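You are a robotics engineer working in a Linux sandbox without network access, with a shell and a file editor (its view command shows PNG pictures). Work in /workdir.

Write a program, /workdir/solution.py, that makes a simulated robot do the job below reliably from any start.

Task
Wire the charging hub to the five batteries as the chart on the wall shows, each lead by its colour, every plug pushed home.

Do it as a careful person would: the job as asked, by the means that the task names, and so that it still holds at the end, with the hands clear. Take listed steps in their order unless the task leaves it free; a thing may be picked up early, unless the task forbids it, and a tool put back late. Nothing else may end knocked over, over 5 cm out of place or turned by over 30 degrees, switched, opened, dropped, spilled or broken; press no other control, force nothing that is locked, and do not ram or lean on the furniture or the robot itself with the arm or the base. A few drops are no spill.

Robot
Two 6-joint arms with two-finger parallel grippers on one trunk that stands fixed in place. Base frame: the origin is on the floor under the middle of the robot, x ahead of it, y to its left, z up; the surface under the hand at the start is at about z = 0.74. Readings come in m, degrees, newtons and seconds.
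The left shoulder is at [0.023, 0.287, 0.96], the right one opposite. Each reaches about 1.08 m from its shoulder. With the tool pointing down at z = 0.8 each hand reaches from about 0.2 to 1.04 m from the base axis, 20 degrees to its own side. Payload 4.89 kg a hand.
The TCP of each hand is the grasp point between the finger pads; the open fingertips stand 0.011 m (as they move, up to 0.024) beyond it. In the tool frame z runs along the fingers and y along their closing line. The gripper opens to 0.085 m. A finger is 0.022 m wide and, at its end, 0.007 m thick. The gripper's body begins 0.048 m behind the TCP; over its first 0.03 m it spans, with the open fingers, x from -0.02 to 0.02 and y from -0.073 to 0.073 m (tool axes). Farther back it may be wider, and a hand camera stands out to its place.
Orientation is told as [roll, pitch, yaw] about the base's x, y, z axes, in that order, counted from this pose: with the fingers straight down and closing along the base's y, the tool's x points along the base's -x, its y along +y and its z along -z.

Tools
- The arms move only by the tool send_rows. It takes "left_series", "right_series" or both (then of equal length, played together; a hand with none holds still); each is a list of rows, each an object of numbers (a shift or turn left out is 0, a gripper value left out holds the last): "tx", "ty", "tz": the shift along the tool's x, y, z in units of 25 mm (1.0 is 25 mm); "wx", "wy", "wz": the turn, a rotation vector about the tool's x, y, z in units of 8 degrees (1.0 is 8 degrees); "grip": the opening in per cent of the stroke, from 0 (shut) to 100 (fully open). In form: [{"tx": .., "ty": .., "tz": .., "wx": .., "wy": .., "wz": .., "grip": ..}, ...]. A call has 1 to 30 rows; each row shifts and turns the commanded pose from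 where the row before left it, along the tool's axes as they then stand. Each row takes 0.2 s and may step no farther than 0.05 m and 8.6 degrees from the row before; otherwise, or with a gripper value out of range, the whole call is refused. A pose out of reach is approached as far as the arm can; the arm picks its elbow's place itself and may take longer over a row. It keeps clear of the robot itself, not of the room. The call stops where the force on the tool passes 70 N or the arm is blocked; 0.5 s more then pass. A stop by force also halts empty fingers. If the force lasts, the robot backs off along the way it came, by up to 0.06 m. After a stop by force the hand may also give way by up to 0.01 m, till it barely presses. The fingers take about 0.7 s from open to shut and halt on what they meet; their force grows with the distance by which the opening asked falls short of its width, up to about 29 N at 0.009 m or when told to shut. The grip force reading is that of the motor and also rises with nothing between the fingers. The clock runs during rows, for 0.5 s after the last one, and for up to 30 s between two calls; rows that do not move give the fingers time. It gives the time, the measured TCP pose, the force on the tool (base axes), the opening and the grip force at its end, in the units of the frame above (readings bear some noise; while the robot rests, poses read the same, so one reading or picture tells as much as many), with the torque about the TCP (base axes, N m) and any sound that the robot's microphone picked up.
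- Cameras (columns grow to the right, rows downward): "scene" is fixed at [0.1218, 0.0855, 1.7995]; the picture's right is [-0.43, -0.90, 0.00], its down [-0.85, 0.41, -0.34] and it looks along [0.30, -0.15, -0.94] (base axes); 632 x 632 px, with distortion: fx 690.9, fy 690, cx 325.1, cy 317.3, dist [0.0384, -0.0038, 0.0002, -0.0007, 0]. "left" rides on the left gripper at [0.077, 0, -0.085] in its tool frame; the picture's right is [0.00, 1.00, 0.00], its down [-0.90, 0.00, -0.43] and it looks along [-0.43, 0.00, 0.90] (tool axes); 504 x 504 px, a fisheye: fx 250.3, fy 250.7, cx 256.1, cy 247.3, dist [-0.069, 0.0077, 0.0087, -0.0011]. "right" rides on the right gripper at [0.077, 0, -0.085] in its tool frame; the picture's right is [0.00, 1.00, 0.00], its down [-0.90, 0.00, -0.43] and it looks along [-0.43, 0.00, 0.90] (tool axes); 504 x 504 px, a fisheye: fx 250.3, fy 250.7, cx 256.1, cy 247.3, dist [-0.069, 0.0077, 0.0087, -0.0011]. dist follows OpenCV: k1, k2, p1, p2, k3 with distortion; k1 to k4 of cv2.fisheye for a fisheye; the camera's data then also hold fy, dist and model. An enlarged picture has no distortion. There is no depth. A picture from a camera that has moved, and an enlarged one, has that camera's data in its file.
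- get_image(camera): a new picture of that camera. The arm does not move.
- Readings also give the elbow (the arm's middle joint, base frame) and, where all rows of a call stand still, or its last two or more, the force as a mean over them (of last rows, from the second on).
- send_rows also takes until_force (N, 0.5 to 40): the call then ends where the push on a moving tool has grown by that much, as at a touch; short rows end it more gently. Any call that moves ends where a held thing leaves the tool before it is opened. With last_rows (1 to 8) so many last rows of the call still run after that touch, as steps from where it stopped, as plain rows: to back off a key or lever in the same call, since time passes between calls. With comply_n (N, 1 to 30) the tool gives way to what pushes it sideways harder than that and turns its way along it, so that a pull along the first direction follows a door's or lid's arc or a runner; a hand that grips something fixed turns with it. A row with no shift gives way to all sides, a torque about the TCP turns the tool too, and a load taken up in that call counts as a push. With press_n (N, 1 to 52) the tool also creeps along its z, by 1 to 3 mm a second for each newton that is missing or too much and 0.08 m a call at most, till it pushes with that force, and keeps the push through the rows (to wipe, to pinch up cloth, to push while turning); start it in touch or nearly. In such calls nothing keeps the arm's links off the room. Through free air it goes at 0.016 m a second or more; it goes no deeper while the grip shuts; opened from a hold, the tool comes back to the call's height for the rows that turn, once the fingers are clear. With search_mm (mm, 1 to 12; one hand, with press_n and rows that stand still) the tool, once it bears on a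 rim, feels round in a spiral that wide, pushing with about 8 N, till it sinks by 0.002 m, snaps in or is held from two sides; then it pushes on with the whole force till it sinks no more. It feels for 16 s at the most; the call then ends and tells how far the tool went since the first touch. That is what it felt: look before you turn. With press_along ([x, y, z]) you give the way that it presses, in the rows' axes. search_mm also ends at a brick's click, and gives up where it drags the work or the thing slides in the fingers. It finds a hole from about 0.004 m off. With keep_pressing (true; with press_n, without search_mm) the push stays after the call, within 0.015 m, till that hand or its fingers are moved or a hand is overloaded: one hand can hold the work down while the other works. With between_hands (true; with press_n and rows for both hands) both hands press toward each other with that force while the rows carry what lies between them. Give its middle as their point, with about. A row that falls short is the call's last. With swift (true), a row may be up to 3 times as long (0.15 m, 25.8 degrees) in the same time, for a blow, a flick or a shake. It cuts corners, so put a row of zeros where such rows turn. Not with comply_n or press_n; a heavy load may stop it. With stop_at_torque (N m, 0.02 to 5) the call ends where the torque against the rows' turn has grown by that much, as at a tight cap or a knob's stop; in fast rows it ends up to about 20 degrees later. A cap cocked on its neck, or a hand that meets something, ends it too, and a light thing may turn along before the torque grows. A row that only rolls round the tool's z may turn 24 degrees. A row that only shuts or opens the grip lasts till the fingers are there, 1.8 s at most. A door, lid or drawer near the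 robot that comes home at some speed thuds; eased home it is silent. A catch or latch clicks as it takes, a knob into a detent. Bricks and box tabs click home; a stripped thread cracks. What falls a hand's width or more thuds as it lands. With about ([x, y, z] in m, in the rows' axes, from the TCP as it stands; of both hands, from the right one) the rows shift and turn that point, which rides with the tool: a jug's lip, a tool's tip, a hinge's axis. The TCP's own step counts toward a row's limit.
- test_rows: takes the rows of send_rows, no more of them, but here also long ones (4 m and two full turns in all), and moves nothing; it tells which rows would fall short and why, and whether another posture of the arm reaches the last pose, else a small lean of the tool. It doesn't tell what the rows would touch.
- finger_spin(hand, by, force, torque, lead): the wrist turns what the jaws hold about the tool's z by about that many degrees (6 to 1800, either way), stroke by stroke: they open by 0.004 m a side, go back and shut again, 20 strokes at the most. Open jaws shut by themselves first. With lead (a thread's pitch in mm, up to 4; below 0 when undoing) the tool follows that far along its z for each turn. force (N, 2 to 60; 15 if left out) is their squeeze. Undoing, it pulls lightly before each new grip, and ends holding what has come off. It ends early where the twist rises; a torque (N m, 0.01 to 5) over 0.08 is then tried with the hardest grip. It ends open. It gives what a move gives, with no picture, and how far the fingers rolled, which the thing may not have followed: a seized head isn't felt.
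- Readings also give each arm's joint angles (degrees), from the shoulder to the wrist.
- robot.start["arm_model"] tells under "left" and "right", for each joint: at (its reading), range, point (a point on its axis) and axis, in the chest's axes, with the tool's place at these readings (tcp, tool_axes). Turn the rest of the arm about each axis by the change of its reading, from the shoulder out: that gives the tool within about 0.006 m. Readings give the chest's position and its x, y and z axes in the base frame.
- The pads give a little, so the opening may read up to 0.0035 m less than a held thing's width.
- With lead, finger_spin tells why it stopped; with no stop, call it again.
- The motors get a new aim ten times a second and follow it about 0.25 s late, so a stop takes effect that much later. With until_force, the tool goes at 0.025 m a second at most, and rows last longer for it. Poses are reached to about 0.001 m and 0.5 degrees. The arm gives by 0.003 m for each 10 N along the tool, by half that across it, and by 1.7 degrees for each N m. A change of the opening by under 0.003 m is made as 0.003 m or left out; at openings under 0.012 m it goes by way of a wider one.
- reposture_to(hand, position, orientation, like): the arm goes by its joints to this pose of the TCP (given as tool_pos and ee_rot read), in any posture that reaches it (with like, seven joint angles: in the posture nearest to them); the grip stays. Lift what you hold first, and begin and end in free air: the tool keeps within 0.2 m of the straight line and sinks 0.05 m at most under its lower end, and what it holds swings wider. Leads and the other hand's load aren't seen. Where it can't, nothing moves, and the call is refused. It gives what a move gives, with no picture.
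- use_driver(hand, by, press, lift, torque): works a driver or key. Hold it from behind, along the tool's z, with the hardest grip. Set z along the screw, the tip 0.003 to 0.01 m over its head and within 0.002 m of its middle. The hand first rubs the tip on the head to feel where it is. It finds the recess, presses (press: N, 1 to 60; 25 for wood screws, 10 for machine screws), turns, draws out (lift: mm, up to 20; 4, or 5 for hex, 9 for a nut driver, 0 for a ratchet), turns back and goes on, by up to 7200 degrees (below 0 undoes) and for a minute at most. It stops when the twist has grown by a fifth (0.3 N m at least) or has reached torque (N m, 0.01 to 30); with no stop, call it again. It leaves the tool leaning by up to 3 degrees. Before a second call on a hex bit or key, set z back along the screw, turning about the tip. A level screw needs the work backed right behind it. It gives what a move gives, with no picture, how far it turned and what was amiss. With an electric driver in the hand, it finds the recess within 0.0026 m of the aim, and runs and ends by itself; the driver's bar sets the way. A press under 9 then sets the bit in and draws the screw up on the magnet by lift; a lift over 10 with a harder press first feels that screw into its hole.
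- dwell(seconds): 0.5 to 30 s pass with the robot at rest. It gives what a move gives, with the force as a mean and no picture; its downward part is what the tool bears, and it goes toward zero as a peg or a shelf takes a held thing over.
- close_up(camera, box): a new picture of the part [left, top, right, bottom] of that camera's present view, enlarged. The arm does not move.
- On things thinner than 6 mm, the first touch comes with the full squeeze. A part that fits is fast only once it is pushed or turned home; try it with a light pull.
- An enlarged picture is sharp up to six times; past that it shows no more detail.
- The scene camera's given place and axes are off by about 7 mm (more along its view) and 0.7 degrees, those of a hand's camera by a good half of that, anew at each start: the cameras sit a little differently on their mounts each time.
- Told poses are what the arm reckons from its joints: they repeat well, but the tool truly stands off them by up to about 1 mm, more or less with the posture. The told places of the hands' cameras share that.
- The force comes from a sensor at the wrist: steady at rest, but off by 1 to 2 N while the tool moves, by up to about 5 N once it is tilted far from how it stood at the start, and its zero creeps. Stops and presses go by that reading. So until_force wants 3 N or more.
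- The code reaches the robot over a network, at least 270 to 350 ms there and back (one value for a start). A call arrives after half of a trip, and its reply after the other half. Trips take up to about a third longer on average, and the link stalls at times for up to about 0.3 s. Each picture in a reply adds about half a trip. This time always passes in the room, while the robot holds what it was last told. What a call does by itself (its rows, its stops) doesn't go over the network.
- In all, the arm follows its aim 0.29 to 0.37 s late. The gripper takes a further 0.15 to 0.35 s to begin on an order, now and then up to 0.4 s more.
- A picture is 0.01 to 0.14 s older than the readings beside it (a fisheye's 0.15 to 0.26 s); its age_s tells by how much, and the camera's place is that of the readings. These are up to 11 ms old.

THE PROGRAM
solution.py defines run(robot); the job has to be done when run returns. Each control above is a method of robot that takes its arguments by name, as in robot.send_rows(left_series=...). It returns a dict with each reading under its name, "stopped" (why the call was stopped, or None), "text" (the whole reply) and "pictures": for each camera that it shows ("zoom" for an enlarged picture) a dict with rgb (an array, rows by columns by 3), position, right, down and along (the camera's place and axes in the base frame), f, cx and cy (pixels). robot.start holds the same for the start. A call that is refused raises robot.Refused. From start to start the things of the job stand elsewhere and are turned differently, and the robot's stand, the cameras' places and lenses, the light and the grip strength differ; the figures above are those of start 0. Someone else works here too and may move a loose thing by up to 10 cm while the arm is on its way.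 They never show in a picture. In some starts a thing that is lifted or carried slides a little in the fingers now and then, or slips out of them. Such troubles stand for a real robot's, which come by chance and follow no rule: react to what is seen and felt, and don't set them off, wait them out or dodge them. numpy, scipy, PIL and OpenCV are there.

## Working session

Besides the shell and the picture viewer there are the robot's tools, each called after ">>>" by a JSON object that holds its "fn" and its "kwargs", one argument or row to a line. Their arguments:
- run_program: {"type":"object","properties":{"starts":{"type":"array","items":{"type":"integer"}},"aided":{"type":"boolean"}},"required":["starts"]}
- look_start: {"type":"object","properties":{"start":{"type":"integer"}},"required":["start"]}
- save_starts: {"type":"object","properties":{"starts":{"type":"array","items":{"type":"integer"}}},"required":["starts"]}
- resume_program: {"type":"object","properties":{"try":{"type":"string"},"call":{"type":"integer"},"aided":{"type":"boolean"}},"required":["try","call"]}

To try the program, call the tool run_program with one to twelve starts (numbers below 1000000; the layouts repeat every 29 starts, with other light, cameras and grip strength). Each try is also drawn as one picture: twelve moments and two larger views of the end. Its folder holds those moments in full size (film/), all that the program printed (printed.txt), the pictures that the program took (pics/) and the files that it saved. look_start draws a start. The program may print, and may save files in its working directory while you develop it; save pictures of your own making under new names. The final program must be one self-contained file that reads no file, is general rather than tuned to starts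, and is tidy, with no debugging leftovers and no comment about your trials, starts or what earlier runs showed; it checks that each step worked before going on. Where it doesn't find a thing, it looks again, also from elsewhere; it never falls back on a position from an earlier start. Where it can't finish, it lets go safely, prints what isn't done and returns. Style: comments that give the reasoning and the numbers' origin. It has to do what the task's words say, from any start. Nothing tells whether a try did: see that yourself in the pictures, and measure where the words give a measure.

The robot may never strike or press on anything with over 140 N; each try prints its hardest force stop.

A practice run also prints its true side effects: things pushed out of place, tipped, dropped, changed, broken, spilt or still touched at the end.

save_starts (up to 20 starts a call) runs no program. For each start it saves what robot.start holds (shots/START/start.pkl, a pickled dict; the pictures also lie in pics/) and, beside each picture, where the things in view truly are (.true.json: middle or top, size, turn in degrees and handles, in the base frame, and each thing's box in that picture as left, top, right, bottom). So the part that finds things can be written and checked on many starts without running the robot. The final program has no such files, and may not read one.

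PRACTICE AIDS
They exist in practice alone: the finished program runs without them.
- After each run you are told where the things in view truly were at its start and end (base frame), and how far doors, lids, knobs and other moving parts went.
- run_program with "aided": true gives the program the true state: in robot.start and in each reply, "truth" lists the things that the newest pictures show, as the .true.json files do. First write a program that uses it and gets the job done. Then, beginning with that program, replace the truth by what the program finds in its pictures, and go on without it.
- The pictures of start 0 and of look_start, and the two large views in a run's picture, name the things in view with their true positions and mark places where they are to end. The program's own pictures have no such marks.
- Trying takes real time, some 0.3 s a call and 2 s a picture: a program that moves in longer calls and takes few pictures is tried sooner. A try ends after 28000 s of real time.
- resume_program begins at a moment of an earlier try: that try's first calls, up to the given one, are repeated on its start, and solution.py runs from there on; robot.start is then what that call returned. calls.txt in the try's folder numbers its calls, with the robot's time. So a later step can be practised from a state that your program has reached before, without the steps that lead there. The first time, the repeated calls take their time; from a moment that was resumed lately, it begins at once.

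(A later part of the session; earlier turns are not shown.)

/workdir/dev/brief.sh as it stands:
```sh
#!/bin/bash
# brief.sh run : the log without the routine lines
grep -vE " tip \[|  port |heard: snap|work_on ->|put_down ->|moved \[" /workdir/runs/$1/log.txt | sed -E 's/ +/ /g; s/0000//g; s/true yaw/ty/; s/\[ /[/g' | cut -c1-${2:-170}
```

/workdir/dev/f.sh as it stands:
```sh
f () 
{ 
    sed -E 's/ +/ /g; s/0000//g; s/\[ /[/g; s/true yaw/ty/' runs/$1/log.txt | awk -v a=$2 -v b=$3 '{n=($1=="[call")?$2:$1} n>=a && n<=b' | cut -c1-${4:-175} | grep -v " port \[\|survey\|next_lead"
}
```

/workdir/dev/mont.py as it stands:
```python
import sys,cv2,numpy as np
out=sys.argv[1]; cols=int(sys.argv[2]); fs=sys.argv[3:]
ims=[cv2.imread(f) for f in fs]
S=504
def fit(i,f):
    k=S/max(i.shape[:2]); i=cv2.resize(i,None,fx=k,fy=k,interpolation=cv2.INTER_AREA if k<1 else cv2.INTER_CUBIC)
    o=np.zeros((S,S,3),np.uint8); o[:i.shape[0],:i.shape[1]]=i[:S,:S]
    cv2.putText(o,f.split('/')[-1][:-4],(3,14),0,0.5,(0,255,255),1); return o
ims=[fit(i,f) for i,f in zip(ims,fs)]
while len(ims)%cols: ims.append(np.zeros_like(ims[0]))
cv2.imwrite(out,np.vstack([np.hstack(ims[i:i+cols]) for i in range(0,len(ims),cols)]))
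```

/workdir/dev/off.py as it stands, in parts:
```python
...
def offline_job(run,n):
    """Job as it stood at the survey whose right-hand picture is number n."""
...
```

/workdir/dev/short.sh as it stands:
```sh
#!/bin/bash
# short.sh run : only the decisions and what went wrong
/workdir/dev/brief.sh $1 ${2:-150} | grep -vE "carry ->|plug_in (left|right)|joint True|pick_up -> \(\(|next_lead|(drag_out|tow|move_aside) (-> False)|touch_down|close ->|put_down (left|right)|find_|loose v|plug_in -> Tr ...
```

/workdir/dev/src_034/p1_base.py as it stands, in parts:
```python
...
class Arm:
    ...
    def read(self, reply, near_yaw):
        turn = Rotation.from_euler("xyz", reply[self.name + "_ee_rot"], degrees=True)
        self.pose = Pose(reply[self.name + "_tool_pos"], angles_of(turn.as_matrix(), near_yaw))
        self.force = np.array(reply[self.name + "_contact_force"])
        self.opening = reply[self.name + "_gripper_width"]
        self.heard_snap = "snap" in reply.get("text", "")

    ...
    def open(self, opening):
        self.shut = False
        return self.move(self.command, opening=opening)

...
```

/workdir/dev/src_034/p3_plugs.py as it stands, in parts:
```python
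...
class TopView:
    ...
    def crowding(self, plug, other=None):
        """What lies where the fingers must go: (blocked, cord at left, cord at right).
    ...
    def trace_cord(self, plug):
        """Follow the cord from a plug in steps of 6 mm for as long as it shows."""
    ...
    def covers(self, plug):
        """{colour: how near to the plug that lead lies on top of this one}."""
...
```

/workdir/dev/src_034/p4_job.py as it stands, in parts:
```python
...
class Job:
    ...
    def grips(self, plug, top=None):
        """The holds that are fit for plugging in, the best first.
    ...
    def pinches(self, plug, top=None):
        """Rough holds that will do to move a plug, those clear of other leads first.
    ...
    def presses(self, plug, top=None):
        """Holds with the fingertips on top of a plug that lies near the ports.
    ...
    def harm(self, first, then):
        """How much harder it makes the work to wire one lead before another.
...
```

View /workdir/v/a.png

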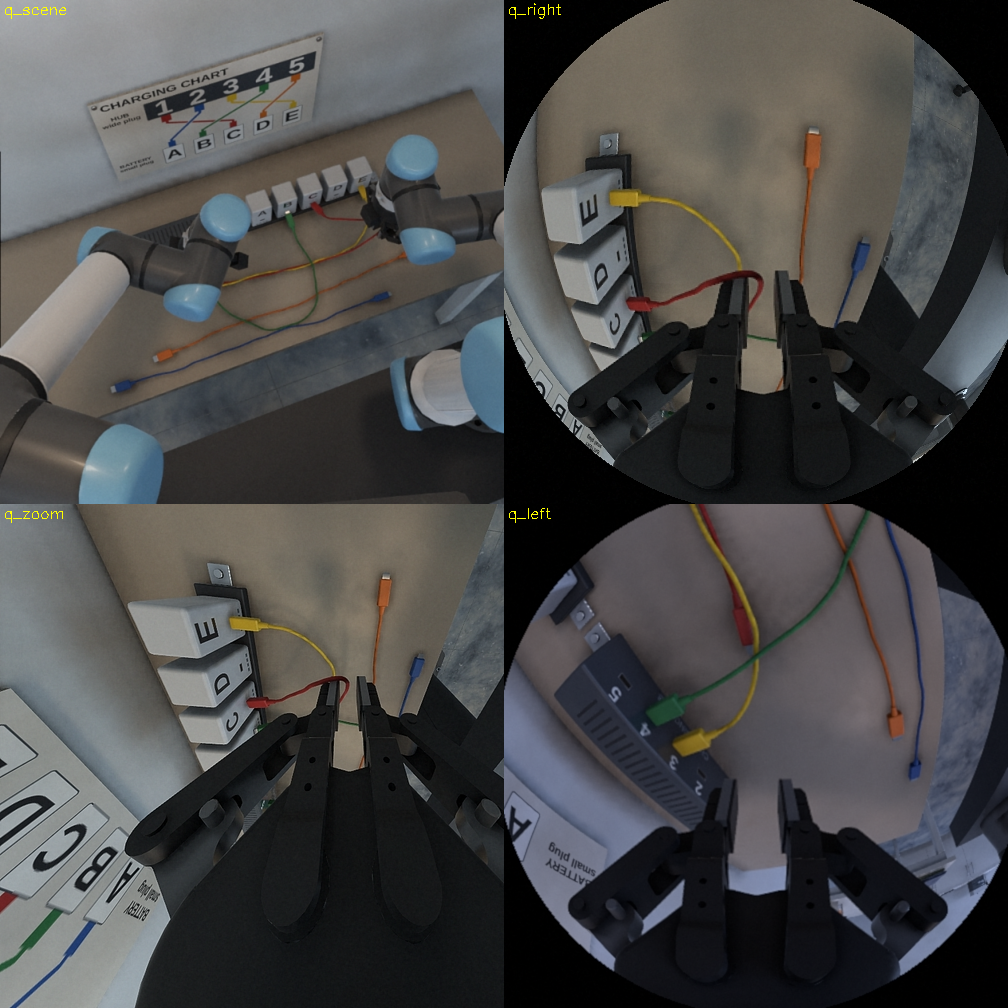

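>>> {"fn": "resume_program", "kwargs": {
  "try": "033_start26",
  "call": 223
}}

```text
start 26: the program ran to its end; ended at 382 s after 5 calls; force stops 0; side effects: ch orange lead is still touched; picture: runs/036_start26/film.png
truly, at the start (base frame, m): red lead middle [0.476, -0.176, 0.742]; red wide plug middle [0.476, 0.099, 0.744], turned 0.0 degrees; red small plug middle [0.476, -0.449, 0.744], turned -180.0 degrees; blue lead middle [0.273, -0.159, 0.742]; blue wide plug middle [0.255, 0.115, 0.744], turned 4.0 degrees; blue small plug middle [0.291, -0.431, 0.744], turned -176.0 degrees; yellow lead middle [0.405, -0.058, 0.742]; yellow wide plug middle [0.396, 0.216, 0.744], turned 2.0 degrees; yellow small plug middle [0.413, -0.331, 0.744], turned -178.0 degrees; green lead middle [0.367, -0.125, 0.742]; green wide plug middle [0.358, 0.149, 0.744], turned 2.0 degrees; green small plug middle [0.375, -0.398, 0.744], turned -178.0 degrees; orange lead middle [0.292, 0.011, 0.742]; orange wide plug middle [0.289, 0.285, 0.744], turned 1.0 degrees; orange small plug middle [0.296, -0.262, 0.744], turned -179.0 degrees
truly, at the end (base frame, m): red lead middle [0.395, -0.099, 0.762]; red wide plug middle [0.477, 0.121, 0.776], turned -90.0 degrees; red small plug middle [0.475, -0.265, 0.776], turned -90.0 degrees; blue lead middle [0.269, -0.159, 0.742]; blue wide plug middle [0.254, 0.114, 0.744], turned 0.0 degrees; blue small plug middle [0.291, -0.431, 0.744], turned -176.0 degrees; yellow lead middle [0.366, -0.106, 0.755]; yellow wide plug middle [0.476, 0.046, 0.777], turned -92.0 degrees; yellow small plug middle [0.409, -0.352, 0.745], turned -168.0 degrees; green lead middle [0.36, -0.125, 0.742]; green wide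 plug middle [0.358, 0.149, 0.744], turned 2.0 degrees; green small plug middle [0.375, -0.396, 0.744], turned -174.0 degrees; orange lead middle [0.395, -0.216, 0.795]; orange wide plug middle [0.476, -0.031, 0.777], turned -89.0 degrees; orange small plug middle [0.474, -0.325, 0.781], turned -79.0 degrees
{'left_tool_pos': [0.4217, 0.1643, 0.9699], 'left_ee_rot': [0.0, 0.1, -0.2], 'left_contact_force': [0.0, 0.5, 0.5], 'left_mean force': [-0.09, 0.43, 0.37], 'left_gripper_width': 0.0228, 'left_grip_force': 0.1, 'right_tool_pos': [0.4068, -0.3506, 0.864], 'right_ee_rot': [-0.1, 0.1, -96.3], 'right_contact_force': [0.3, 0.4, -1.4], 'right_mean force': [0.19, 0.37, -1.56], 'right_gripper_width': 0.0191, 'right_grip_force': 0.8, 'chest position': [-0.0, 0.0001, 0.96]}
```

```bash
cd /workdir; python dev/mont.py v/a.png 2 runs/036_start26/q_scene.png runs/036_start26/q_right.png runs/036_start26/q_zoom.png runs/036_start26/q_left.png; . dev/f.sh; f 033_start26 170 224 150 | grep -v "light\|  12 \|  31 \|  True"
```

```text
 170 283.0 plug_in -> True
 170 283.0 plug_in right <red small [6.3 0. -19.9] a[-0. 0. -1.]>
 173 290.7 carry -> True <[451.7 -265.4 794.8] [-0. -0. 1.]>
 174 290.7 fit v047_measure_hold <red small [457.9 -266.3 774.6] a[0.2 -0.8 0.4]> 0.7800 moved [-0.6 -0.3 -0.3] err [-0.1 -0.3 -0.4] ty 0. tilt 91 (0.
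 175 292.5 True tip [-6.1 -0.1 0.4] [0. 0.8 0.6] F [-0.3 -0.3 0. ] 0.0129
 176 293.7 True tip [-3.2 0.9 0.1] [0. 0.7 0.6] F [0. -0.1 0.4] 0.0129
 177 296.4 12 False tip [2.8 0.5 0.1] [-0.1 0.7 0.2] F [-0.3 -0.5 -0.7] 0.0129
 [call 178 t 300.5] ['heard: snap']
 178 300.5 31 False tip [9.4 0.6 -2.1] [-0. 0.8 -1.1] F [-29.4 -1.3 4. ] 0.0129
 179 301.7 True tip [9.2 0.5 -2.2] [-0. 0.8 -1.2] F [-1.1 -0.7 0.6] 0.0129
 181 304.8 plug_in -> True
 185 306.8 fit v050_check_port <yellow small [472.8 -377.4 775.1] a[-0. 0. 0.]> 0. moved [0. 0. 0.] err [1.8 -31.4 30.1] ty -39. tilt 88 (0.7400, 0.75
 185 306.8 pick_up (<yellow small [468.4 -347.9 746. ] a[-36. 0. -0.]>)
 185 306.8 pick_up -> ()
 187 306.8 move_aside <yellow small [468. -348.1 746. ] a[-39. 0. -0.]>
 187 306.8 move_aside -> False
 187 306.8 drag_out <yellow small [468. -348.1 746. ] a[-39. 0. -0.]>
 187 306.8 drag_out -> False
 187 306.8 tow <yellow small [468. -348.1 746. ] a[-39. 0. -0.]>
 194 322.0 touch_down -> 0.0004 right <[323.4 -130.8 764. ] [-75. 0. 0.]>
 195 323.6 close -> 0.0026 30.6000 z 0.4000
 199 331.2 tow -> True
 202 334.6 pick_up (<yellow small [433.7 -304.7 746. ] a[-48. 0. -0.]>)
 205 339.5 loose v056_examine <yellow small [435.6 -302.9 744.4] a[-51.3 -0.2 -0.9]> 0.8600 err [-0.6 0.7 0.4] ty -51. tilt 90 (0.7400, 0.7490)
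 205 339.5 pick_up -> ()
 208 342.9 move_aside <yellow small [433.8 -304.4 746. ] a[-48. 0. -0.]>
 211 347.2 loose v059_examine <yellow small [435.6 -303. 744.4] a[-51.1 0.3 0.1]> 0.7500 err [-0.6 0.5 0.4] ty -51. tilt 90 (0.7400, 0.7490)
 214 354.3 touch_down -> -0.0004 right <[435.6 -303. 766. ] [-26.1 0. 0. ]>
 216 357.5 close -> 0.0129 24.9000 z 1.7000
 217 359.9 put_down right <yellow small [-0.4 0. -21.3] a[-0. 0.1 -0. ]> <yellow small [435.6 -303. 744.4] a[-51.1 0.3 0.1]>
 220 371.8 carry -> True <[406.8 -350.5 783.7] [-96.6 0. 0. ]>
 223 378.7 put_down -> None
 223 378.7 move_aside -> True
 [call 224 t 383.6] ['heard: pop']
```

View /workdir/v/a.png

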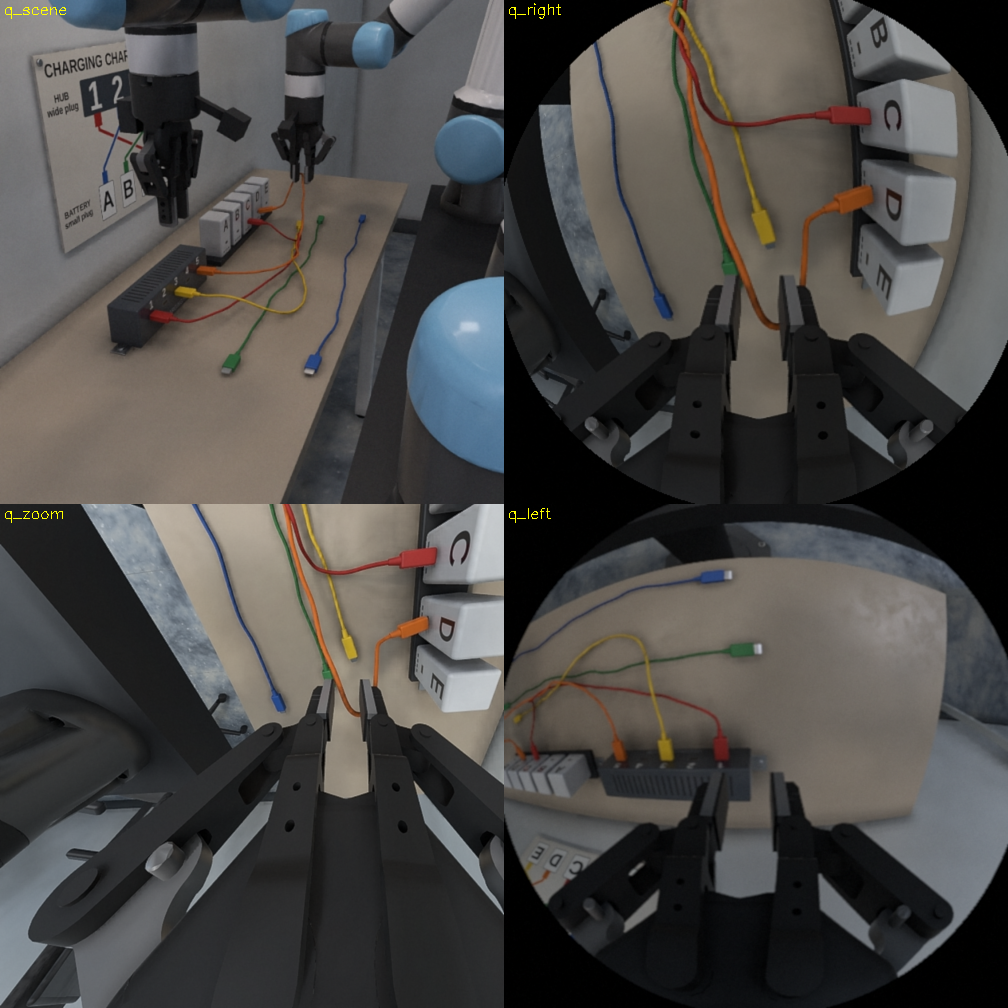

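```bash
cd /workdir; cat > solution.py <<'E'
import cv2, numpy as np
def run(robot):
    def show(n,r):
        print(n,{k:v for k,v in r.items() if k.startswith('right') and ('force' in k or 'width' in k or 'pos' in k)},[l for l in r['text'].split('\n') if l.startswith('heard')])
        p=robot.get_image(camera='right')['pictures']['right']; cv2.imwrite(f'q_{n}.png',p['rgb'][...,::-1])
    show(0,robot.dwell(seconds=0.5))
    show(1,robot.send_rows(right_series=[{'grip':50}]))
    show(2,robot.send_rows(right_series=[{'grip':100}]))
    show(3,robot.dwell(seconds=2))
E
```

```text
(no output)
```

>>> {"fn": "resume_program", "kwargs": {
  "try": "033_start26",
  "call": 223
}}

```text
start 26: the program ran to its end; ended at 389 s after 8 calls; force stops 0; side effects: none; picture: runs/037_start26/film.png
truly, at the start (base frame, m): red lead middle [0.476, -0.176, 0.742]; red wide plug middle [0.476, 0.099, 0.744], turned 0.0 degrees; red small plug middle [0.476, -0.449, 0.744], turned -180.0 degrees; blue lead middle [0.273, -0.159, 0.742]; blue wide plug middle [0.255, 0.115, 0.744], turned 4.0 degrees; blue small plug middle [0.291, -0.431, 0.744], turned -176.0 degrees; yellow lead middle [0.405, -0.058, 0.742]; yellow wide plug middle [0.396, 0.216, 0.744], turned 2.0 degrees; yellow small plug middle [0.413, -0.331, 0.744], turned -178.0 degrees; green lead middle [0.367, -0.125, 0.742]; green wide plug middle [0.358, 0.149, 0.744], turned 2.0 degrees; green small plug middle [0.375, -0.398, 0.744], turned -178.0 degrees; orange lead middle [0.292, 0.011, 0.742]; orange wide plug middle [0.289, 0.285, 0.744], turned 1.0 degrees; orange small plug middle [0.296, -0.262, 0.744], turned -179.0 degrees
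truly, at the end (base frame, m): red lead middle [0.387, -0.093, 0.753]; red wide plug middle [0.477, 0.121, 0.776], turned -90.0 degrees; red small plug middle [0.475, -0.265, 0.776], turned -90.0 degrees; blue lead middle [0.269, -0.159, 0.742]; blue wide plug middle [0.254, 0.114, 0.744], turned 0.0 degrees; blue small plug middle [0.291, -0.431, 0.744], turned -176.0 degrees; yellow lead middle [0.365, -0.107, 0.752]; yellow wide plug middle [0.476, 0.046, 0.777], turned -92.0 degrees; yellow small plug middle [0.41, -0.353, 0.745], turned -174.0 degrees; green lead middle [0.36, -0.125, 0.742]; green wide plug middle [0.358, 0.15, 0.744], turned 2.0 degrees; green small plug middle [0.375, -0.396, 0.744], turned -174.0 degrees; orange lead middle [0.387, -0.22, 0.759]; orange wide plug middle [0.476, -0.031, 0.777], turned -89.0 degrees; orange small plug middle [0.451, -0.31, 0.745], turned -57.0 degrees
0 {'right_tool_pos': [0.4068, -0.3506, 0.864], 'right_contact_force': [0.3, 0.4, -1.4], 'right_mean force': [0.19, 0.37, -1.56], 'right_gripper_width': 0.0191, 'right_grip_force': 0.8} []
1 {'right_tool_pos': [0.4068, -0.3503, 0.8642], 'right_contact_force': [0.0, 0.6, -1.2], 'right_mean force': [-0.04, 0.52, -1.32], 'right_gripper_width': 0.0429, 'right_grip_force': 0.0} []
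2 {'right_tool_pos': [0.4069, -0.3502, 0.8649], 'right_contact_force': [0.2, -0.5, -0.1], 'right_mean force': [-0.03, 0.35, -1.16], 'right_gripper_width': 0.0851, 'right_grip_force': 0.1} ['heard: pop']
3 {'right_tool_pos': [0.4068, -0.3501, 0.8649], 'right_contact_force': [0.4, -0.2, -0.1], 'right_mean force': [0.36, -0.36, -0.33], 'right_gripper_width': 0.0851, 'right_grip_force': 0.0} []
```

>>> {"fn": "resume_program", "kwargs": {
  "try": "034_start5",
  "call": 235
}}

```text
start 5: the program ran to its end; ended at 425 s after 8 calls; force stops 0; side effects: ch red lead is still touched; picture: runs/038_start5/film.png
truly, at the start (base frame, m): red lead middle [0.529, -0.169, 0.743]; red wide plug middle [0.506, 0.104, 0.746], turned 10.0 degrees; red small plug middle [0.533, -0.442, 0.744], turned 178.0 degrees; blue lead middle [0.312, -0.053, 0.742]; blue wide plug middle [0.316, 0.221, 0.744], turned -1.0 degrees; blue small plug middle [0.308, -0.327, 0.744], turned 179.0 degrees; yellow lead middle [0.523, -0.053, 0.742]; yellow wide plug middle [0.529, 0.219, 0.744], turned -7.0 degrees; yellow small plug middle [0.521, -0.323, 0.744], turned -174.0 degrees; green lead middle [0.431, -0.222, 0.742]; green wide plug middle [0.394, 0.05, 0.744], turned 8.0 degrees; green small plug middle [0.468, -0.492, 0.744], turned -172.0 degrees; orange lead middle [0.361, -0.148, 0.742]; orange wide plug middle [0.346, 0.126, 0.744], turned 3.0 degrees; orange small plug middle [0.376, -0.421, 0.744], turned -177.0 degrees
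truly, at the end (base frame, m): red lead middle [0.446, -0.243, 0.787]; red wide plug middle [0.448, -0.021, 0.749], turned -23.0 degrees; red small plug middle [0.524, -0.27, 0.778], turned -75.0 degrees; blue lead middle [0.311, -0.053, 0.742]; blue wide plug middle [0.316, 0.221, 0.744], turned -1.0 degrees; blue small plug middle [0.308, -0.327, 0.744], turned 179.0 degrees; yellow lead middle [0.444, -0.17, 0.758]; yellow wide plug middle [0.526, 0.045, 0.776], turned -90.0 degrees; yellow small plug middle [0.525, -0.377, 0.776], turned -90.0 degrees; green lead middle [0.393, -0.114, 0.753]; green wide plug middle [0.526, 0.007, 0.776], turned -90.0 degrees; green small plug middle [0.522, -0.209, 0.766], turned -89.0 degrees; orange lead middle [0.359, -0.148, 0.742]; orange wide plug middle [0.346, 0.126, 0.744], turned 3.0 degrees; orange small plug middle [0.376, -0.42, 0.744], turned -177.0 degrees
0 {'right_tool_pos': [0.4122, -0.3513, 0.8649], 'right_contact_force': [0.5, 1.0, -2.1], 'right_mean force': [0.67, 0.91, -2.15], 'right_gripper_width': 0.0139, 'right_grip_force': 1.1} []
1 {'right_tool_pos': [0.412, -0.3511, 0.8653], 'right_contact_force': [0.0, -0.6, -0.6], 'right_mean force': [0.19, -0.08, -1.07], 'right_gripper_width': 0.0428, 'right_grip_force': 0.1} []
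2 {'right_tool_pos': [0.412, -0.351, 0.8652], 'right_contact_force': [-0.1, -0.3, -1.0], 'right_mean force': [-0.14, -0.56, -0.76], 'right_gripper_width': 0.0853, 'right_grip_force': 0.1} []
3 {'right_tool_pos': [0.412, -0.351, 0.8652], 'right_contact_force': [-0.3, -0.7, -0.8], 'right_mean force': [-0.14, -0.54, -0.8], 'right_gripper_width': 0.0853, 'right_grip_force': 0.1} []
```

```bash
cd /workdir; python dev/mont.py v/a.png 3 runs/037_start26/q_{1,2,3}.png runs/038_start5/q_{1,2,3}.png
```

```text
(no output)
```

View /workdir/v/a.png

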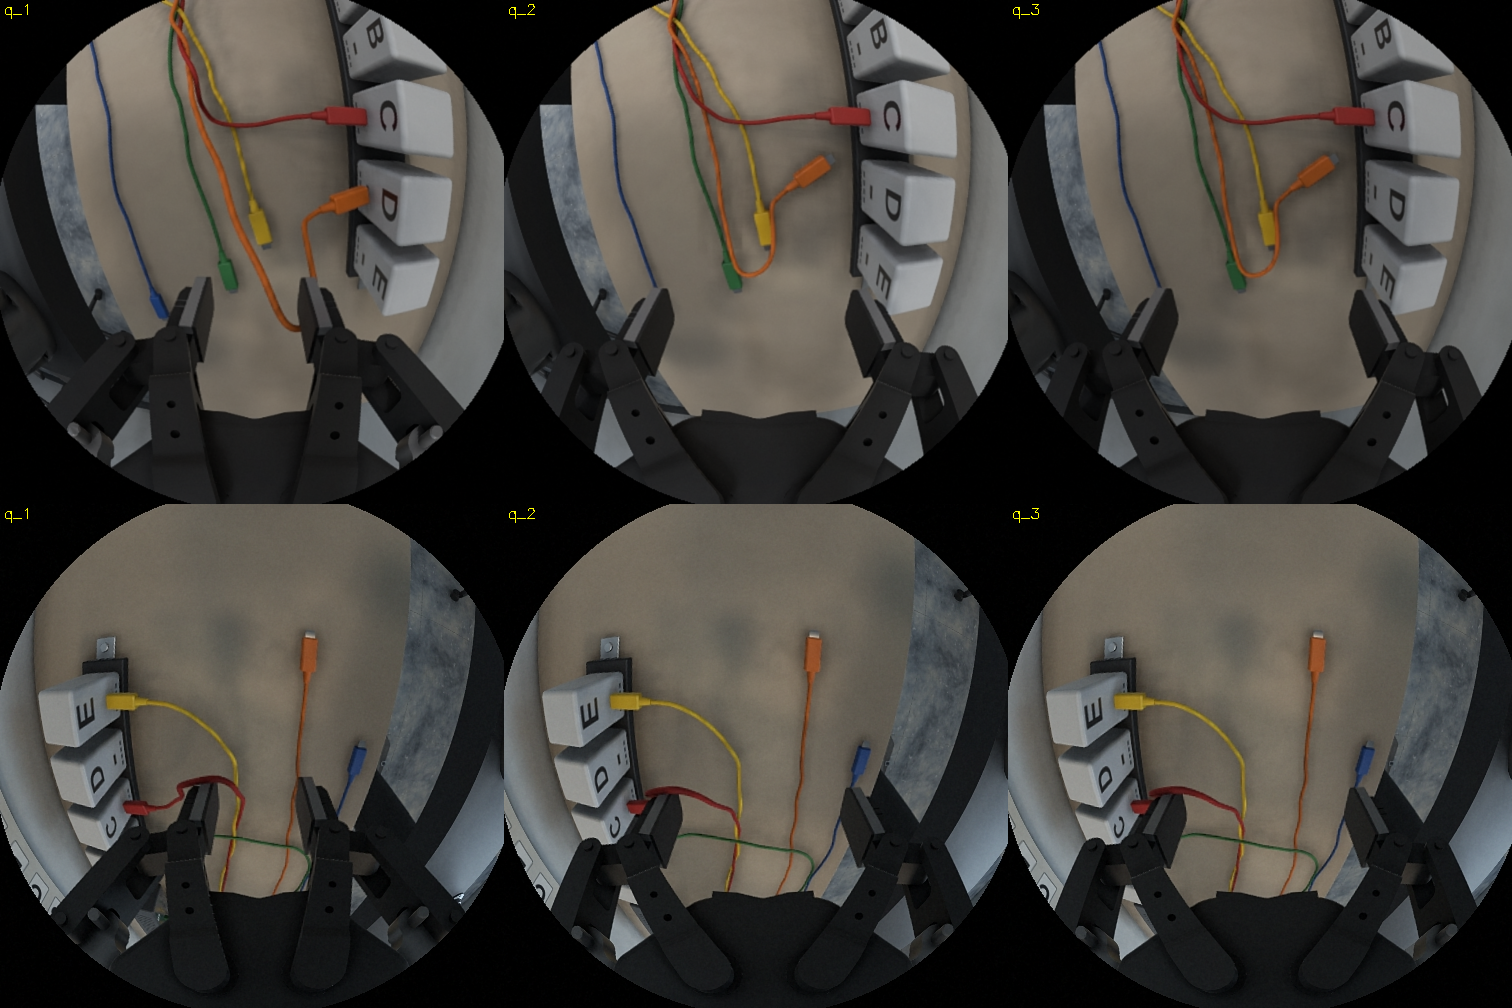

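```bash
cd /workdir; cat dev/off.py dev/order.py dev/tops.py; dev/short.sh 034_start5 150 | head -60
```

```text
import glob,pickle,time,sys
for f in sorted(glob.glob('/workdir/dev/src/p*.py')): exec(open(f).read())
np.set_printoptions(precision=4,suppress=True,linewidth=220)
KN={k.name:k for k in KINDS}
def L(f): return pickle.load(open(f,'rb'))
def draw(view,plug,im=None,col=(255,255,255)):
    im=view.rgb.copy() if im is None else im
    for s in plug.solids()[:2]:
        cv2.polylines(im,[cv2.convexHull((view.project(s)*16).astype(np.int32))],True,col,1,cv2.LINE_AA,4)
    return im
def sheet(ims,cols,out,S=None):
    if S: ims=[cv2.resize(i,(S,int(S*i.shape[0]/i.shape[1])),interpolation=cv2.INTER_AREA) for i in ims]
    ims=list(ims)
    while len(ims)%cols: ims.append(ims[0]*0)
    cv2.imwrite(out,np.vstack([np.hstack(ims[i:i+cols]) for i in range(0,len(ims),cols)])[...,::-1])

def V(d): return View(d['picture'],d['err'],d['chroma'])
def roll(p): return np.degrees(np.arctan2(p.axes[2,1],p.axes[2,2]))

import types
def offline_job(run,n):
    """Job as it stood at the survey whose right-hand picture is number n."""
    while not glob.glob(f'/workdir/runs/{run}/v{n:03d}_look_right.pkl'): n-=1
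    dl,dr=L(glob.glob(f'/workdir/runs/{run}/v{n-1:03d}_look_left.pkl')[0]),L(glob.glob(f'/workdir/runs/{run}/v{n:03d}_look_right.pkl')[0])
    j=Job(types.SimpleNamespace(start=L('/workdir/shots/0/start.pkl')))
    j.ports={KN[k]:p for k,p in dl['ports'].items()}; j.middle=np.mean([p[2] for p in j.ports.values()],axis=0); j.bench=j.middle[2]-PORT_HEIGHT
    j.chart={(c,KN[k]):n for (c,k),n in dl['chart'].items()}; j.plugged={(c,KN[k]) for c,k in dl['home']}
    j.withdraw=lambda **k:None; j.check_port=lambda key:None
    for arm,d in zip(j.arms.values(),(dl,dr)): arm.look=(lambda d=d:V(d))
    return j,j.survey()
def top_image(j):
    t=j.top; size=(1.26,0.4); h=[v.rectify(t.centre,-Y,-X,size,t.resolution) for v in t.views]; c=h[0].shape[1]//2
    return np.ascontiguousarray(np.hstack([h[0][:,:c],h[1][:,c:]]))
def dot(j,im,p,col=(255,255,255),r=1): cv2.circle(im,tuple(np.round(j.top.pixels(p)).astype(int)),r,col,-1)
exec(open('/workdir/dev/off.py').read())
import os,re
seen=set()
for run in sorted(glob.glob('/workdir/runs/0*'),reverse=True):
    run=os.path.basename(run); st=int(run.split('start')[1])
    if st in seen or not os.path.exists(f'/workdir/runs/{run}/log.txt'): continue
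    ns=[int(re.search(r'survey v(\d+)',l).group(1)) for l in open(f'/workdir/runs/{run}/log.txt') if 'survey v' in l]
    try: j,loose=offline_job(run,ns[0])
    except Exception as e: continue
    if len(loose)<10: continue
    seen.add(st); t=time.time()
    leads={p.colour:[e for e in loose if e.colour==p.colour] for p in loose}
    H={(a,b):j.harm(leads[a],leads[b]) for a,b in permutations(leads,2)}
    best=min(permutations(leads),key=lambda o:sum(map(H.get,combinations(o,2))))
    out=[]
    for a,b in combinations(best,2):
        for p in leads[b]:
            c=covering(j.course(a),p.ahead(-GRIP_PLACE))
            if c>0.25: out.append(f'{a[0]}>{b[0]}{p.kind.name[0].upper()}({(p.middle[0]-j.middle[0])*1000:.0f}):{c:.1f}')
    print(run,''.join(c[0] for c in best),round(sum(map(H.get,combinations(best,2))),1),' '.join(out),'| nogrip',[p.colour[0]+p.kind.name[0].upper() for p in loose if not j.grips(p,j.top)],round(time.time()-t,1))
import sys
exec(open('/workdir/dev/off.py').read())
run=sys.argv[1]; ns=[int(a) for a in sys.argv[3:]]
ims=[]
for n in ns:
    j,loose=offline_job(run,n)
    im=top_image(j)
    im=cv2.resize(im,None,fx=1.7,fy=1.7,interpolation=cv2.INTER_CUBIC)
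    cv2.putText(im,f'{run} v{n}',(5,20),0,0.6,(255,255,255),2)
    ims.append(im)
sheet(ims,1,sys.argv[2])
 32 38.3 survey v021 rW(-36,103,99) rS(-9,-443,-90) oW(-197,125,93) oS(-166,-422,-87) yW(-14,218,81) yS(-21,-323,-84) gW(-149,49,99) gS(-73,-
 32 38.3 pick_up (yS, yW)
 32 38.3 pick_up -> ()
 34 38.3 survey v023 rW(-36,103,99) rS(-9,-443,-90) oW(-197,125,93) oS(-166,-422,-87) yW(-15,218,84) yS(-21,-323,-84) gW(-149,49,99) gS(-73,-
 34 38.3 move_aside yS
 34 38.3 drag_out yS
 43 62.1 drag_out -> True
 46 63.9 survey v026 rW(-36,103,99) rS(-9,-443,-90) oW(-197,125,93) oS(-165,-422,-87) yW(-15,218,84) yS(-45,-324,-93) gW(-149,49,99) gS(-73,-
 46 63.9 pick_up (yW, yS)
 86 147.2 survey v032 rW(-54,66,66) rS(-9,-443,-93) oW(-196,125,93) oS(-165,-421,-87) gW(-148,49,96) gS(-73,-493,-81) bW(-226,221,90) bS(-233
 86 147.2 pick_up (gW, gS)
 135 235.5 survey v039 rW(-55,67,66) rS(-9,-443,-93) oW(-197,125,93) oS(-165,-421,-87) bW(-227,221,90) bS(-234,-328,-93) 
 135 235.5 pick_up (rW, rS)
 135 235.5 pick_up -> ()
 137 235.5 survey v041 rW(-55,67,66) rS(-9,-443,-93) oW(-197,125,93) oS(-165,-421,-87) bW(-227,221,90) bS(-234,-328,-93) 
 137 235.5 move_aside rW
 137 235.5 drag_out rW
 137 235.5 tow rW
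 145 252.2 tow -> True
 148 255.0 survey v044 rW(-54,66,63) rS(-9,-443,-93) oW(-197,125,93) oS(-166,-421,-87) bW(-227,221,90) bS(-233,-328,-90) 
 148 255.0 pick_up (rW, rS)
 148 255.0 pick_up -> ()
 150 255.0 survey v046 rW(-55,67,66) rS(-9,-443,-93) oW(-197,125,93) oS(-166,-421,-87) bW(-227,221,90) bS(-234,-328,-93) 
 150 255.0 move_aside rW
 150 255.0 drag_out rW
 150 255.0 tow rW
 161 278.1 tow -> True
 164 282.6 survey v049 rW(-71,35,-144) rS(4,-484,-42) oW(-197,125,93) oS(-166,-421,-87) bW(-227,221,90) bS(-233,-328,-90) 
 164 282.6 pick_up (rW, rS)
 167 290.9 pick_up -> ()
 170 301.1 survey v052 rW(-71,34,-144) rS(4,-484,-42) oW(-197,125,93) oS(-166,-421,-87) bW(-227,221,90) bS(-233,-328,-90) 
 170 301.1 move_aside rW
 170 301.1 drag_out rW
 170 301.1 tow rW
 170 301.1 pick_up (rS)
 192 339.6 survey v056 rW(-80,35,66) oW(-197,125,93) oS(-165,-421,-87) bW(-227,221,90) bS(-233,-328,-93) 
 192 339.6 tow rW
 192 339.6 drag_out rW
 192 339.6 move_aside rW
 195 345.4 pick_up (rW)
 198 348.4 pick_up -> ()
 201 354.9 survey v060 rW(-81,35,66) oW(-197,125,93) oS(-165,-421,-87) bW(-227,221,90) bS(-233,-328,-90) 
 201 354.9 move_aside rW
 204 360.9 drag_out rW
 204 360.9 tow rW
 212 374.6 tow -> True
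 215 377.8 survey v064 rW(-80,35,66) oW(-197,125,93) oS(-165,-421,-87) bW(-227,221,90) bS(-233,-328,-90) 
 215 377.8 pick_up (rW)
 218 383.5 pick_up -> ()
 221 389.6 survey v067 rW(-80,35,66) oW(-196,125,93) oS(-165,-421,-87) bW(-227,221,90) bS(-233,-328,-90) 
 221 389.6 move_aside rW
 224 395.3 drag_out rW
 224 395.3 tow rW
 235 414.3 tow -> True
 [call 236 t 418.5] ['heard: pop, pop']
 240 418.5 survey v073 rW(-109,-59,93) rS(-133,-304,42) oW(-197,125,93) oS(-166,-421,-87) gS(-26,-229,3) bW(-227,221,90) bS(-233,-328,-90) 
 240 418.5 pick_up (gS)
 262 457.4 survey v077 rW(-109,-59,93) rS(-133,-304,42) oW(-197,125,93) oS(-166,-421,-87) bW(-227,221,90) bS(-234,-328,-93) 
 262 457.4 pick_up (bW, bS)
 302 530.4 survey v083 rW(-109,-59,93) rS(-133,-304,42) oW(-197,125,93) oS(-166,-421,-87) 
```

```bash
cd /workdir; python dev/tops.py 034_start5 v/a.png 21 32 39; cat > /tmp/t.py <<'E'
exec(open('/workdir/dev/off.py').read())
j,loose=offline_job('034_start5',21)
for p in loose: print(p.colour,p.kind.name,j.top.covers(p),j.top.crowding(p),len(j.top.trace_cord(p)),len(j.grips(p)),len(j.pinches(p)),len(j.presses(p)))
leads={p.colour:[e for e in loose if e.colour==p.colour] for p in loose}
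for a in leads: print(a,[(b,round(j.harm(leads[a],leads[b]),1)) for b in leads if b!=a])
E
python /tmp/t.py; python dev/order.py
```

```text
red wide {'orange': np.float64(0.20400000000000001)} (np.False_, np.False_, np.True_) 83 0 2 3
red small {'orange': np.float64(0.10200000000000001)} (np.False_, np.False_, np.False_) 83 5 34 0
orange wide {} (np.False_, np.False_, np.False_) 83 11 47 0
orange small {} (np.False_, np.False_, np.False_) 83 10 49 0
yellow wide {'red': np.float64(0.096), 'orange': np.float64(0.084)} (np.False_, np.False_, np.False_) 83 10 41 0
yellow small {'red': np.float64(0.186), 'orange': np.float64(0.18000000000000002)} (np.False_, np.True_, np.False_) 83 0 0 2
green wide {} (np.False_, np.False_, np.False_) 83 11 49 0
green small {} (np.False_, np.False_, np.False_) 83 11 49 0
blue wide {} (np.False_, np.False_, np.False_) 83 11 28 0
blue small {} (np.False_, np.False_, np.False_) 83 7 17 0
red [('orange', np.float64(1.7)), ('yellow', np.float64(4.7)), ('green', np.float64(5.8)), ('blue', np.float64(0.0))]
orange [('red', np.float64(5.1)), ('yellow', np.float64(11.8)), ('green', np.float64(2.0)), ('blue', np.float64(0.0))]
yellow [('red', np.float64(6.3)), ('orange', np.float64(2.0)), ('green', np.float64(2.0)), ('blue', np.float64(0.0))]
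green [('red', np.float64(4.0)), ('orange', np.float64(0.4)), ('yellow', np.float64(4.2)), ('blue', np.float64(0.1))]
blue [('red', np.float64(11.9)), ('orange', np.float64(0.3)), ('yellow', np.float64(5.6)), ('green', np.float64(5.0))]
034_start9 ygrob 10.7  | nogrip ['rS', 'yW'] 0.5
034_start8 yrgob 15.1 y>oS(-128):0.9 | nogrip ['yW', 'yS'] 0.5
034_start7 rgyob 23.9 r>oS(-126):0.5 y>oS(-126):1.0 | nogrip ['rW', 'yS'] 0.6
034_start5 ygrob 16.5  | nogrip ['rW', 'yS'] 0.9
034_start27 yrgob 6.3  | nogrip ['rS', 'yS', 'bS'] 0.8
034_start26 rygbo 5.1  | nogrip ['rW'] 0.5
034_start23 ryogb 8.1  | nogrip ['rW', 'bS'] 0.5
034_start20 gyrob 5.4  | nogrip [] 0.6
034_start15 ryobg 4.0  | nogrip [] 0.7
034_start13 ryobg 3.4  | nogrip [] 0.9
034_start10 yrobg 5.7  | nogrip ['gS'] 0.6
034_start1 gyrob 11.9 y>rS(-97):1.0 | nogrip ['yW'] 0.7
033_start6 rygob 2.9  | nogrip [] 0.7
033_start4 bgyro 28.0  | nogrip ['rS', 'yW', 'gW'] 0.7
033_start3 yorgb 20.4 y>gS(-58):1.0 | nogrip ['rS', 'bS'] 0.9
033_start24 gyrob 27.1 g>oS(-125):0.7 y>rS(-41):0.3 y>oS(-125):1.0 r>oS(-125):1.0 | nogrip ['rS', 'yW'] 0.5
033_start21 yrogb 8.6  | nogrip ['rS', 'gS'] 0.6
033_start2 ygrob 11.5  | nogrip ['rS'] 0.9
033_start18 ybrgo 13.2 y>gS(-108):0.8 | nogrip ['rS'] 0.6
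033_start11 rgybo 16.5 r>yW(-92):0.6 y>bS(-130):0.5 | nogrip ['rW', 'rS'] 0.9
033_start0 ygrob 6.6  | nogrip [] 0.8
032_start19 goyrb 24.2 g>oS(-104):0.8 o>rS(-130):1.0 y>rS(-130):0.8 | nogrip ['gS'] 0.7
032_start12 ygbro 15.6 y>bW(-84):0.5 | nogrip ['yS'] 0.7
030_start28 gyrob 12.5 y>rS(-107):1.0 | nogrip ['gS'] 0.9
030_start25 yrgbo 10.6 y>bS(-134):0.5 | nogrip [] 0.8
030_start22 yborg 8.9 y>oS(-129):1.0 | nogrip ['yW'] 0.8
030_start17 gyrbo 10.4 y>rS(-48):0.3 | nogrip ['oW'] 0.6
030_start16 ygrbo 10.0  | nogrip ['yS'] 1.1
030_start14 yrgob 9.1 y>rS(-120):1.0 | nogrip ['yW'] 0.8
```

View /workdir/v/a.png

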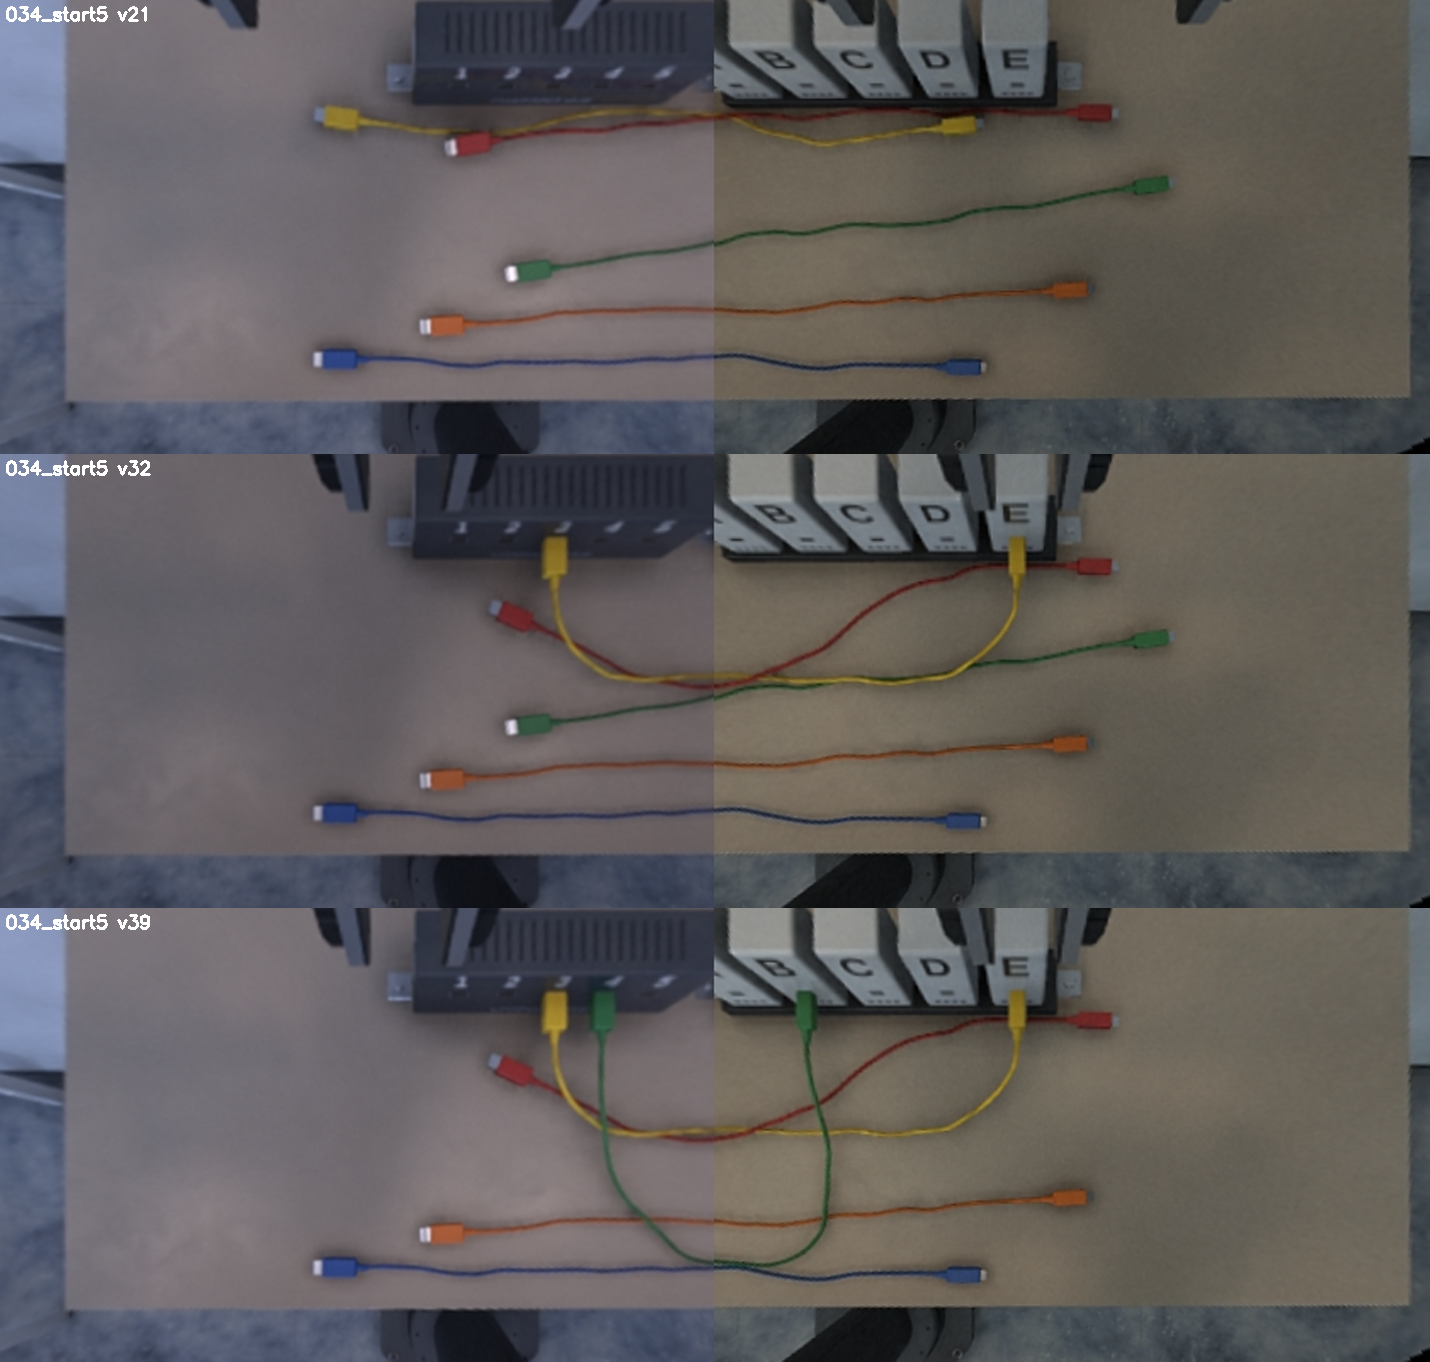

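```bash
cd /workdir; . dev/f.sh; dev/short.sh 034_start23 130 | head -70; grep -n "inspect" -A12 runs/034_start5/log.txt | cut -c1-170 | tail -14
```

```text
 32 35.4 survey v021 rW(-20,102,87) rS(-39,-444,-90) oW(-118,250,84) oS(-182,-291,-99) yW(-50,234,84) yS(-92,-310,-96) gW(
 32 35.4 pick_up (rW, rS)
 32 35.4 pick_up -> ()
 34 35.4 survey v023 rW(-20,102,87) rS(-40,-444,-93) oW(-118,250,84) oS(-182,-291,-99) yW(-50,234,84) yS(-92,-310,-96) gW
 34 35.4 move_aside rW
 34 35.4 drag_out rW
 43 58.4 drag_out -> True
 46 60.2 survey v026 rW(-46,103,90) rS(-40,-443,-93) oW(-119,250,84) oS(-182,-291,-99) yW(-51,234,84) yS(-92,-310,-96) gW
 46 60.2 pick_up (rW, rS)
 49 66.6 pick_up -> ()
 52 71.7 survey v029 rW(-45,103,90) rS(-40,-443,-93) oW(-119,250,84) oS(-182,-291,-99) yW(-51,234,84) yS(-92,-310,-96) gW
 52 71.7 move_aside rW
 56 78.8 NO REACH left <[392.4 115. 767.4] [114.8 0. -40. ]> (row 2 (row 2: the arm would meet the robot's body; short by 0.004 m 
 57 78.8 NO REACH left <[390.6 118.8 765.8] [114.8 0. -50. ]> (row 2, 3 (row 2: the arm would meet the robot's body; short by 0.02
 57 78.8 drag_out rW
 66 102.3 drag_out -> True
 69 104.1 survey v033 rW(-73,103,93) rS(-39,-440,-93) oW(-118,250,84) oS(-182,-291,-99) yW(-53,231,75) yS(-92,-310,-96) g
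 69 104.1 pick_up (yW, yS)
 108 180.4 survey v039 rW(-73,104,96) rS(-39,-440,-93) oW(-118,251,81) oS(-182,-291,-99) gW(-196,67,111) gS(-106,-469,-87
 108 180.4 pick_up (rW, rS)
 147 254.5 survey v045 oW(-118,250,84) oS(-182,-291,-99) gW(-196,66,111) gS(-106,-469,-87) bW(-212,113,87) bS(-227,-433,-
 147 254.5 pick_up (oW, oS)
 187 326.3 survey v051 gW(-196,64,108) gS(-106,-469,-87) bW(-212,113,87) bS(-227,-433,-93) 
 187 326.3 pick_up (gW, gS)
 228 399.2 survey v057 bW(-213,113,90) bS(-227,-433,-93) 
 228 399.2 pick_up (bS, bW)
 228 399.2 pick_up -> ()
 230 399.2 survey v059 bW(-213,113,90) bS(-227,-433,-93) 
 230 399.2 move_aside bS
 244 430.2 move_aside -> True
 247 434.6 survey v062 bW(-214,111,93) bS(-86,-410,-93) 
 247 434.6 pick_up (bW, bS)
 296 508.9 plug_in_again yS
 303 527.5 plug_in_again -> None
 319 541.0 survey v089 yS(-4,-368,-27) 
 319 541.0 pick_up (yS)
 319 541.0 pick_up -> ()
 322 541.0 survey v092 yS(-4,-368,-27) 
 322 541.0 move_aside yS
 322 541.0 drag_out yS
 [call 327 t 553.5] ['heard: pop']
 329 556.5 drag_out -> True
 332 558.3 survey v095 yS(-32,-387,-39) 
 332 558.3 pick_up (yS)
 333 558.3 NO REACH right <[400. -384.1 768. ] [-39. 8. 14.]> (row 5 (row 5: the arm would meet the robot's body; short by 0.021 m
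 333 558.3 pick_up -> ()
 335 558.3 survey v097 yS(-32,-387,-42) 
 335 558.3 move_aside yS
 342 570.6 MOVE FAILED let_go right <[397.4 -374.2 824.8] [-40.3 0. 30. ]> <[389.9 -368.8 865. ] [-40.3 0. 29.9]> [1.9 -0.9 -0.6]
 342 570.6 drag_out yS
 351 590.6 drag_out -> True
 354 592.4 survey v101 yS(-56,-387,-39) 
 354 592.4 pick_up (yS)
489: 624 1087.4 inspect
490- 627 1092.0   fit v158_check_port <red wide [526.4 122.1 776.1] a[-0.6  0.7  2.4]> 0.8600 moved [ 4.2 -0.3  0.7] err [-0.1  1.2  0.1] true yaw 0.0000 tilt 89 (0.7710,
491- 628 1092.0   fit v159_check_port <blue wide [526.3  84.3 776.2] a[-0.   0.6  1.8]> 0.6100 moved [4.  0.  0.6] err [-0.2  1.3  0.2] true yaw 0.0000 tilt 90 (0.7710, 0
492- 629 1092.0   fit v160_check_port <yellow wide [526.3  46.1 776.2] a[ 0.5 -0.1  1.2]> 0.9000 moved [ 4.  -0.   0.4] err [-0.2  1.1  0.1] true yaw 0.0000 tilt 90 (0.77
493- 630 1092.0   fit v161_check_port <green wide [526.3   8.2 776.1] a[ 0.3 -0.9  1.6]> 0.8700 moved [ 3.9 -0.   0.4] err [-0.2  1.2  0.1] true yaw 0.0000 tilt 91 (0.771
494- 631 1092.0   fit v162_check_port <orange wide [526.6 -29.8 776.1] a[0.4 0.  0.8]> 0.8800 moved [4.2 0.  0.2] err [0.1 1.2 0.1] true yaw 0.0000 tilt 89 (0.7710, 0.781
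495- 632 1092.0   fit v163_check_port <blue small [ 527.7 -152.3  775.6] a[-0.4 -0.3  0.8]> 0.8400 moved [4.2 0.2 0.3] err [ 0.7  0.7 -0.5] true yaw 0.0000 tilt 90 (0.771
496- 633 1092.0   fit v164_check_port <green small [ 527.2 -208.3  775.5] a[0.2 1.7 2.2]> 0.7900 moved [3.5 0.3 0.6] err [0.2 0.7 0.4] true yaw 0.0000 tilt 92 (0.7700, 0.
497- 634 1092.0   fit v165_check_port <red small [ 527.9 -264.3  775.4] a[ 0.1 -0.4 -0.4]> 0.8800 moved [ 4.1  0.3 -0.2] err [ 0.9  0.7 -0.6] true yaw 0.0000 tilt 90 (0.7
498- 635 1092.0   fit v166_check_port <orange small [ 527.2 -318.4  775.3] a[-6.3  0.5 -1.5]> 0.8200 moved [ 3.1  0.5 -0.6] err [ 1.2  0.8 -0.7] true yaw -6.0000 tilt 89 
499- 636 1092.0   fit v167_check_port <yellow small [ 526.9 -373.2  775.9] a[-9.3  2.1  0.8]> 0.8400 moved [2.6 0.9 0.7] err [-0.1  1.1 -0.1] true yaw -10.0000 tilt 90 (0
500: 636 1092.0 inspect -> True
```

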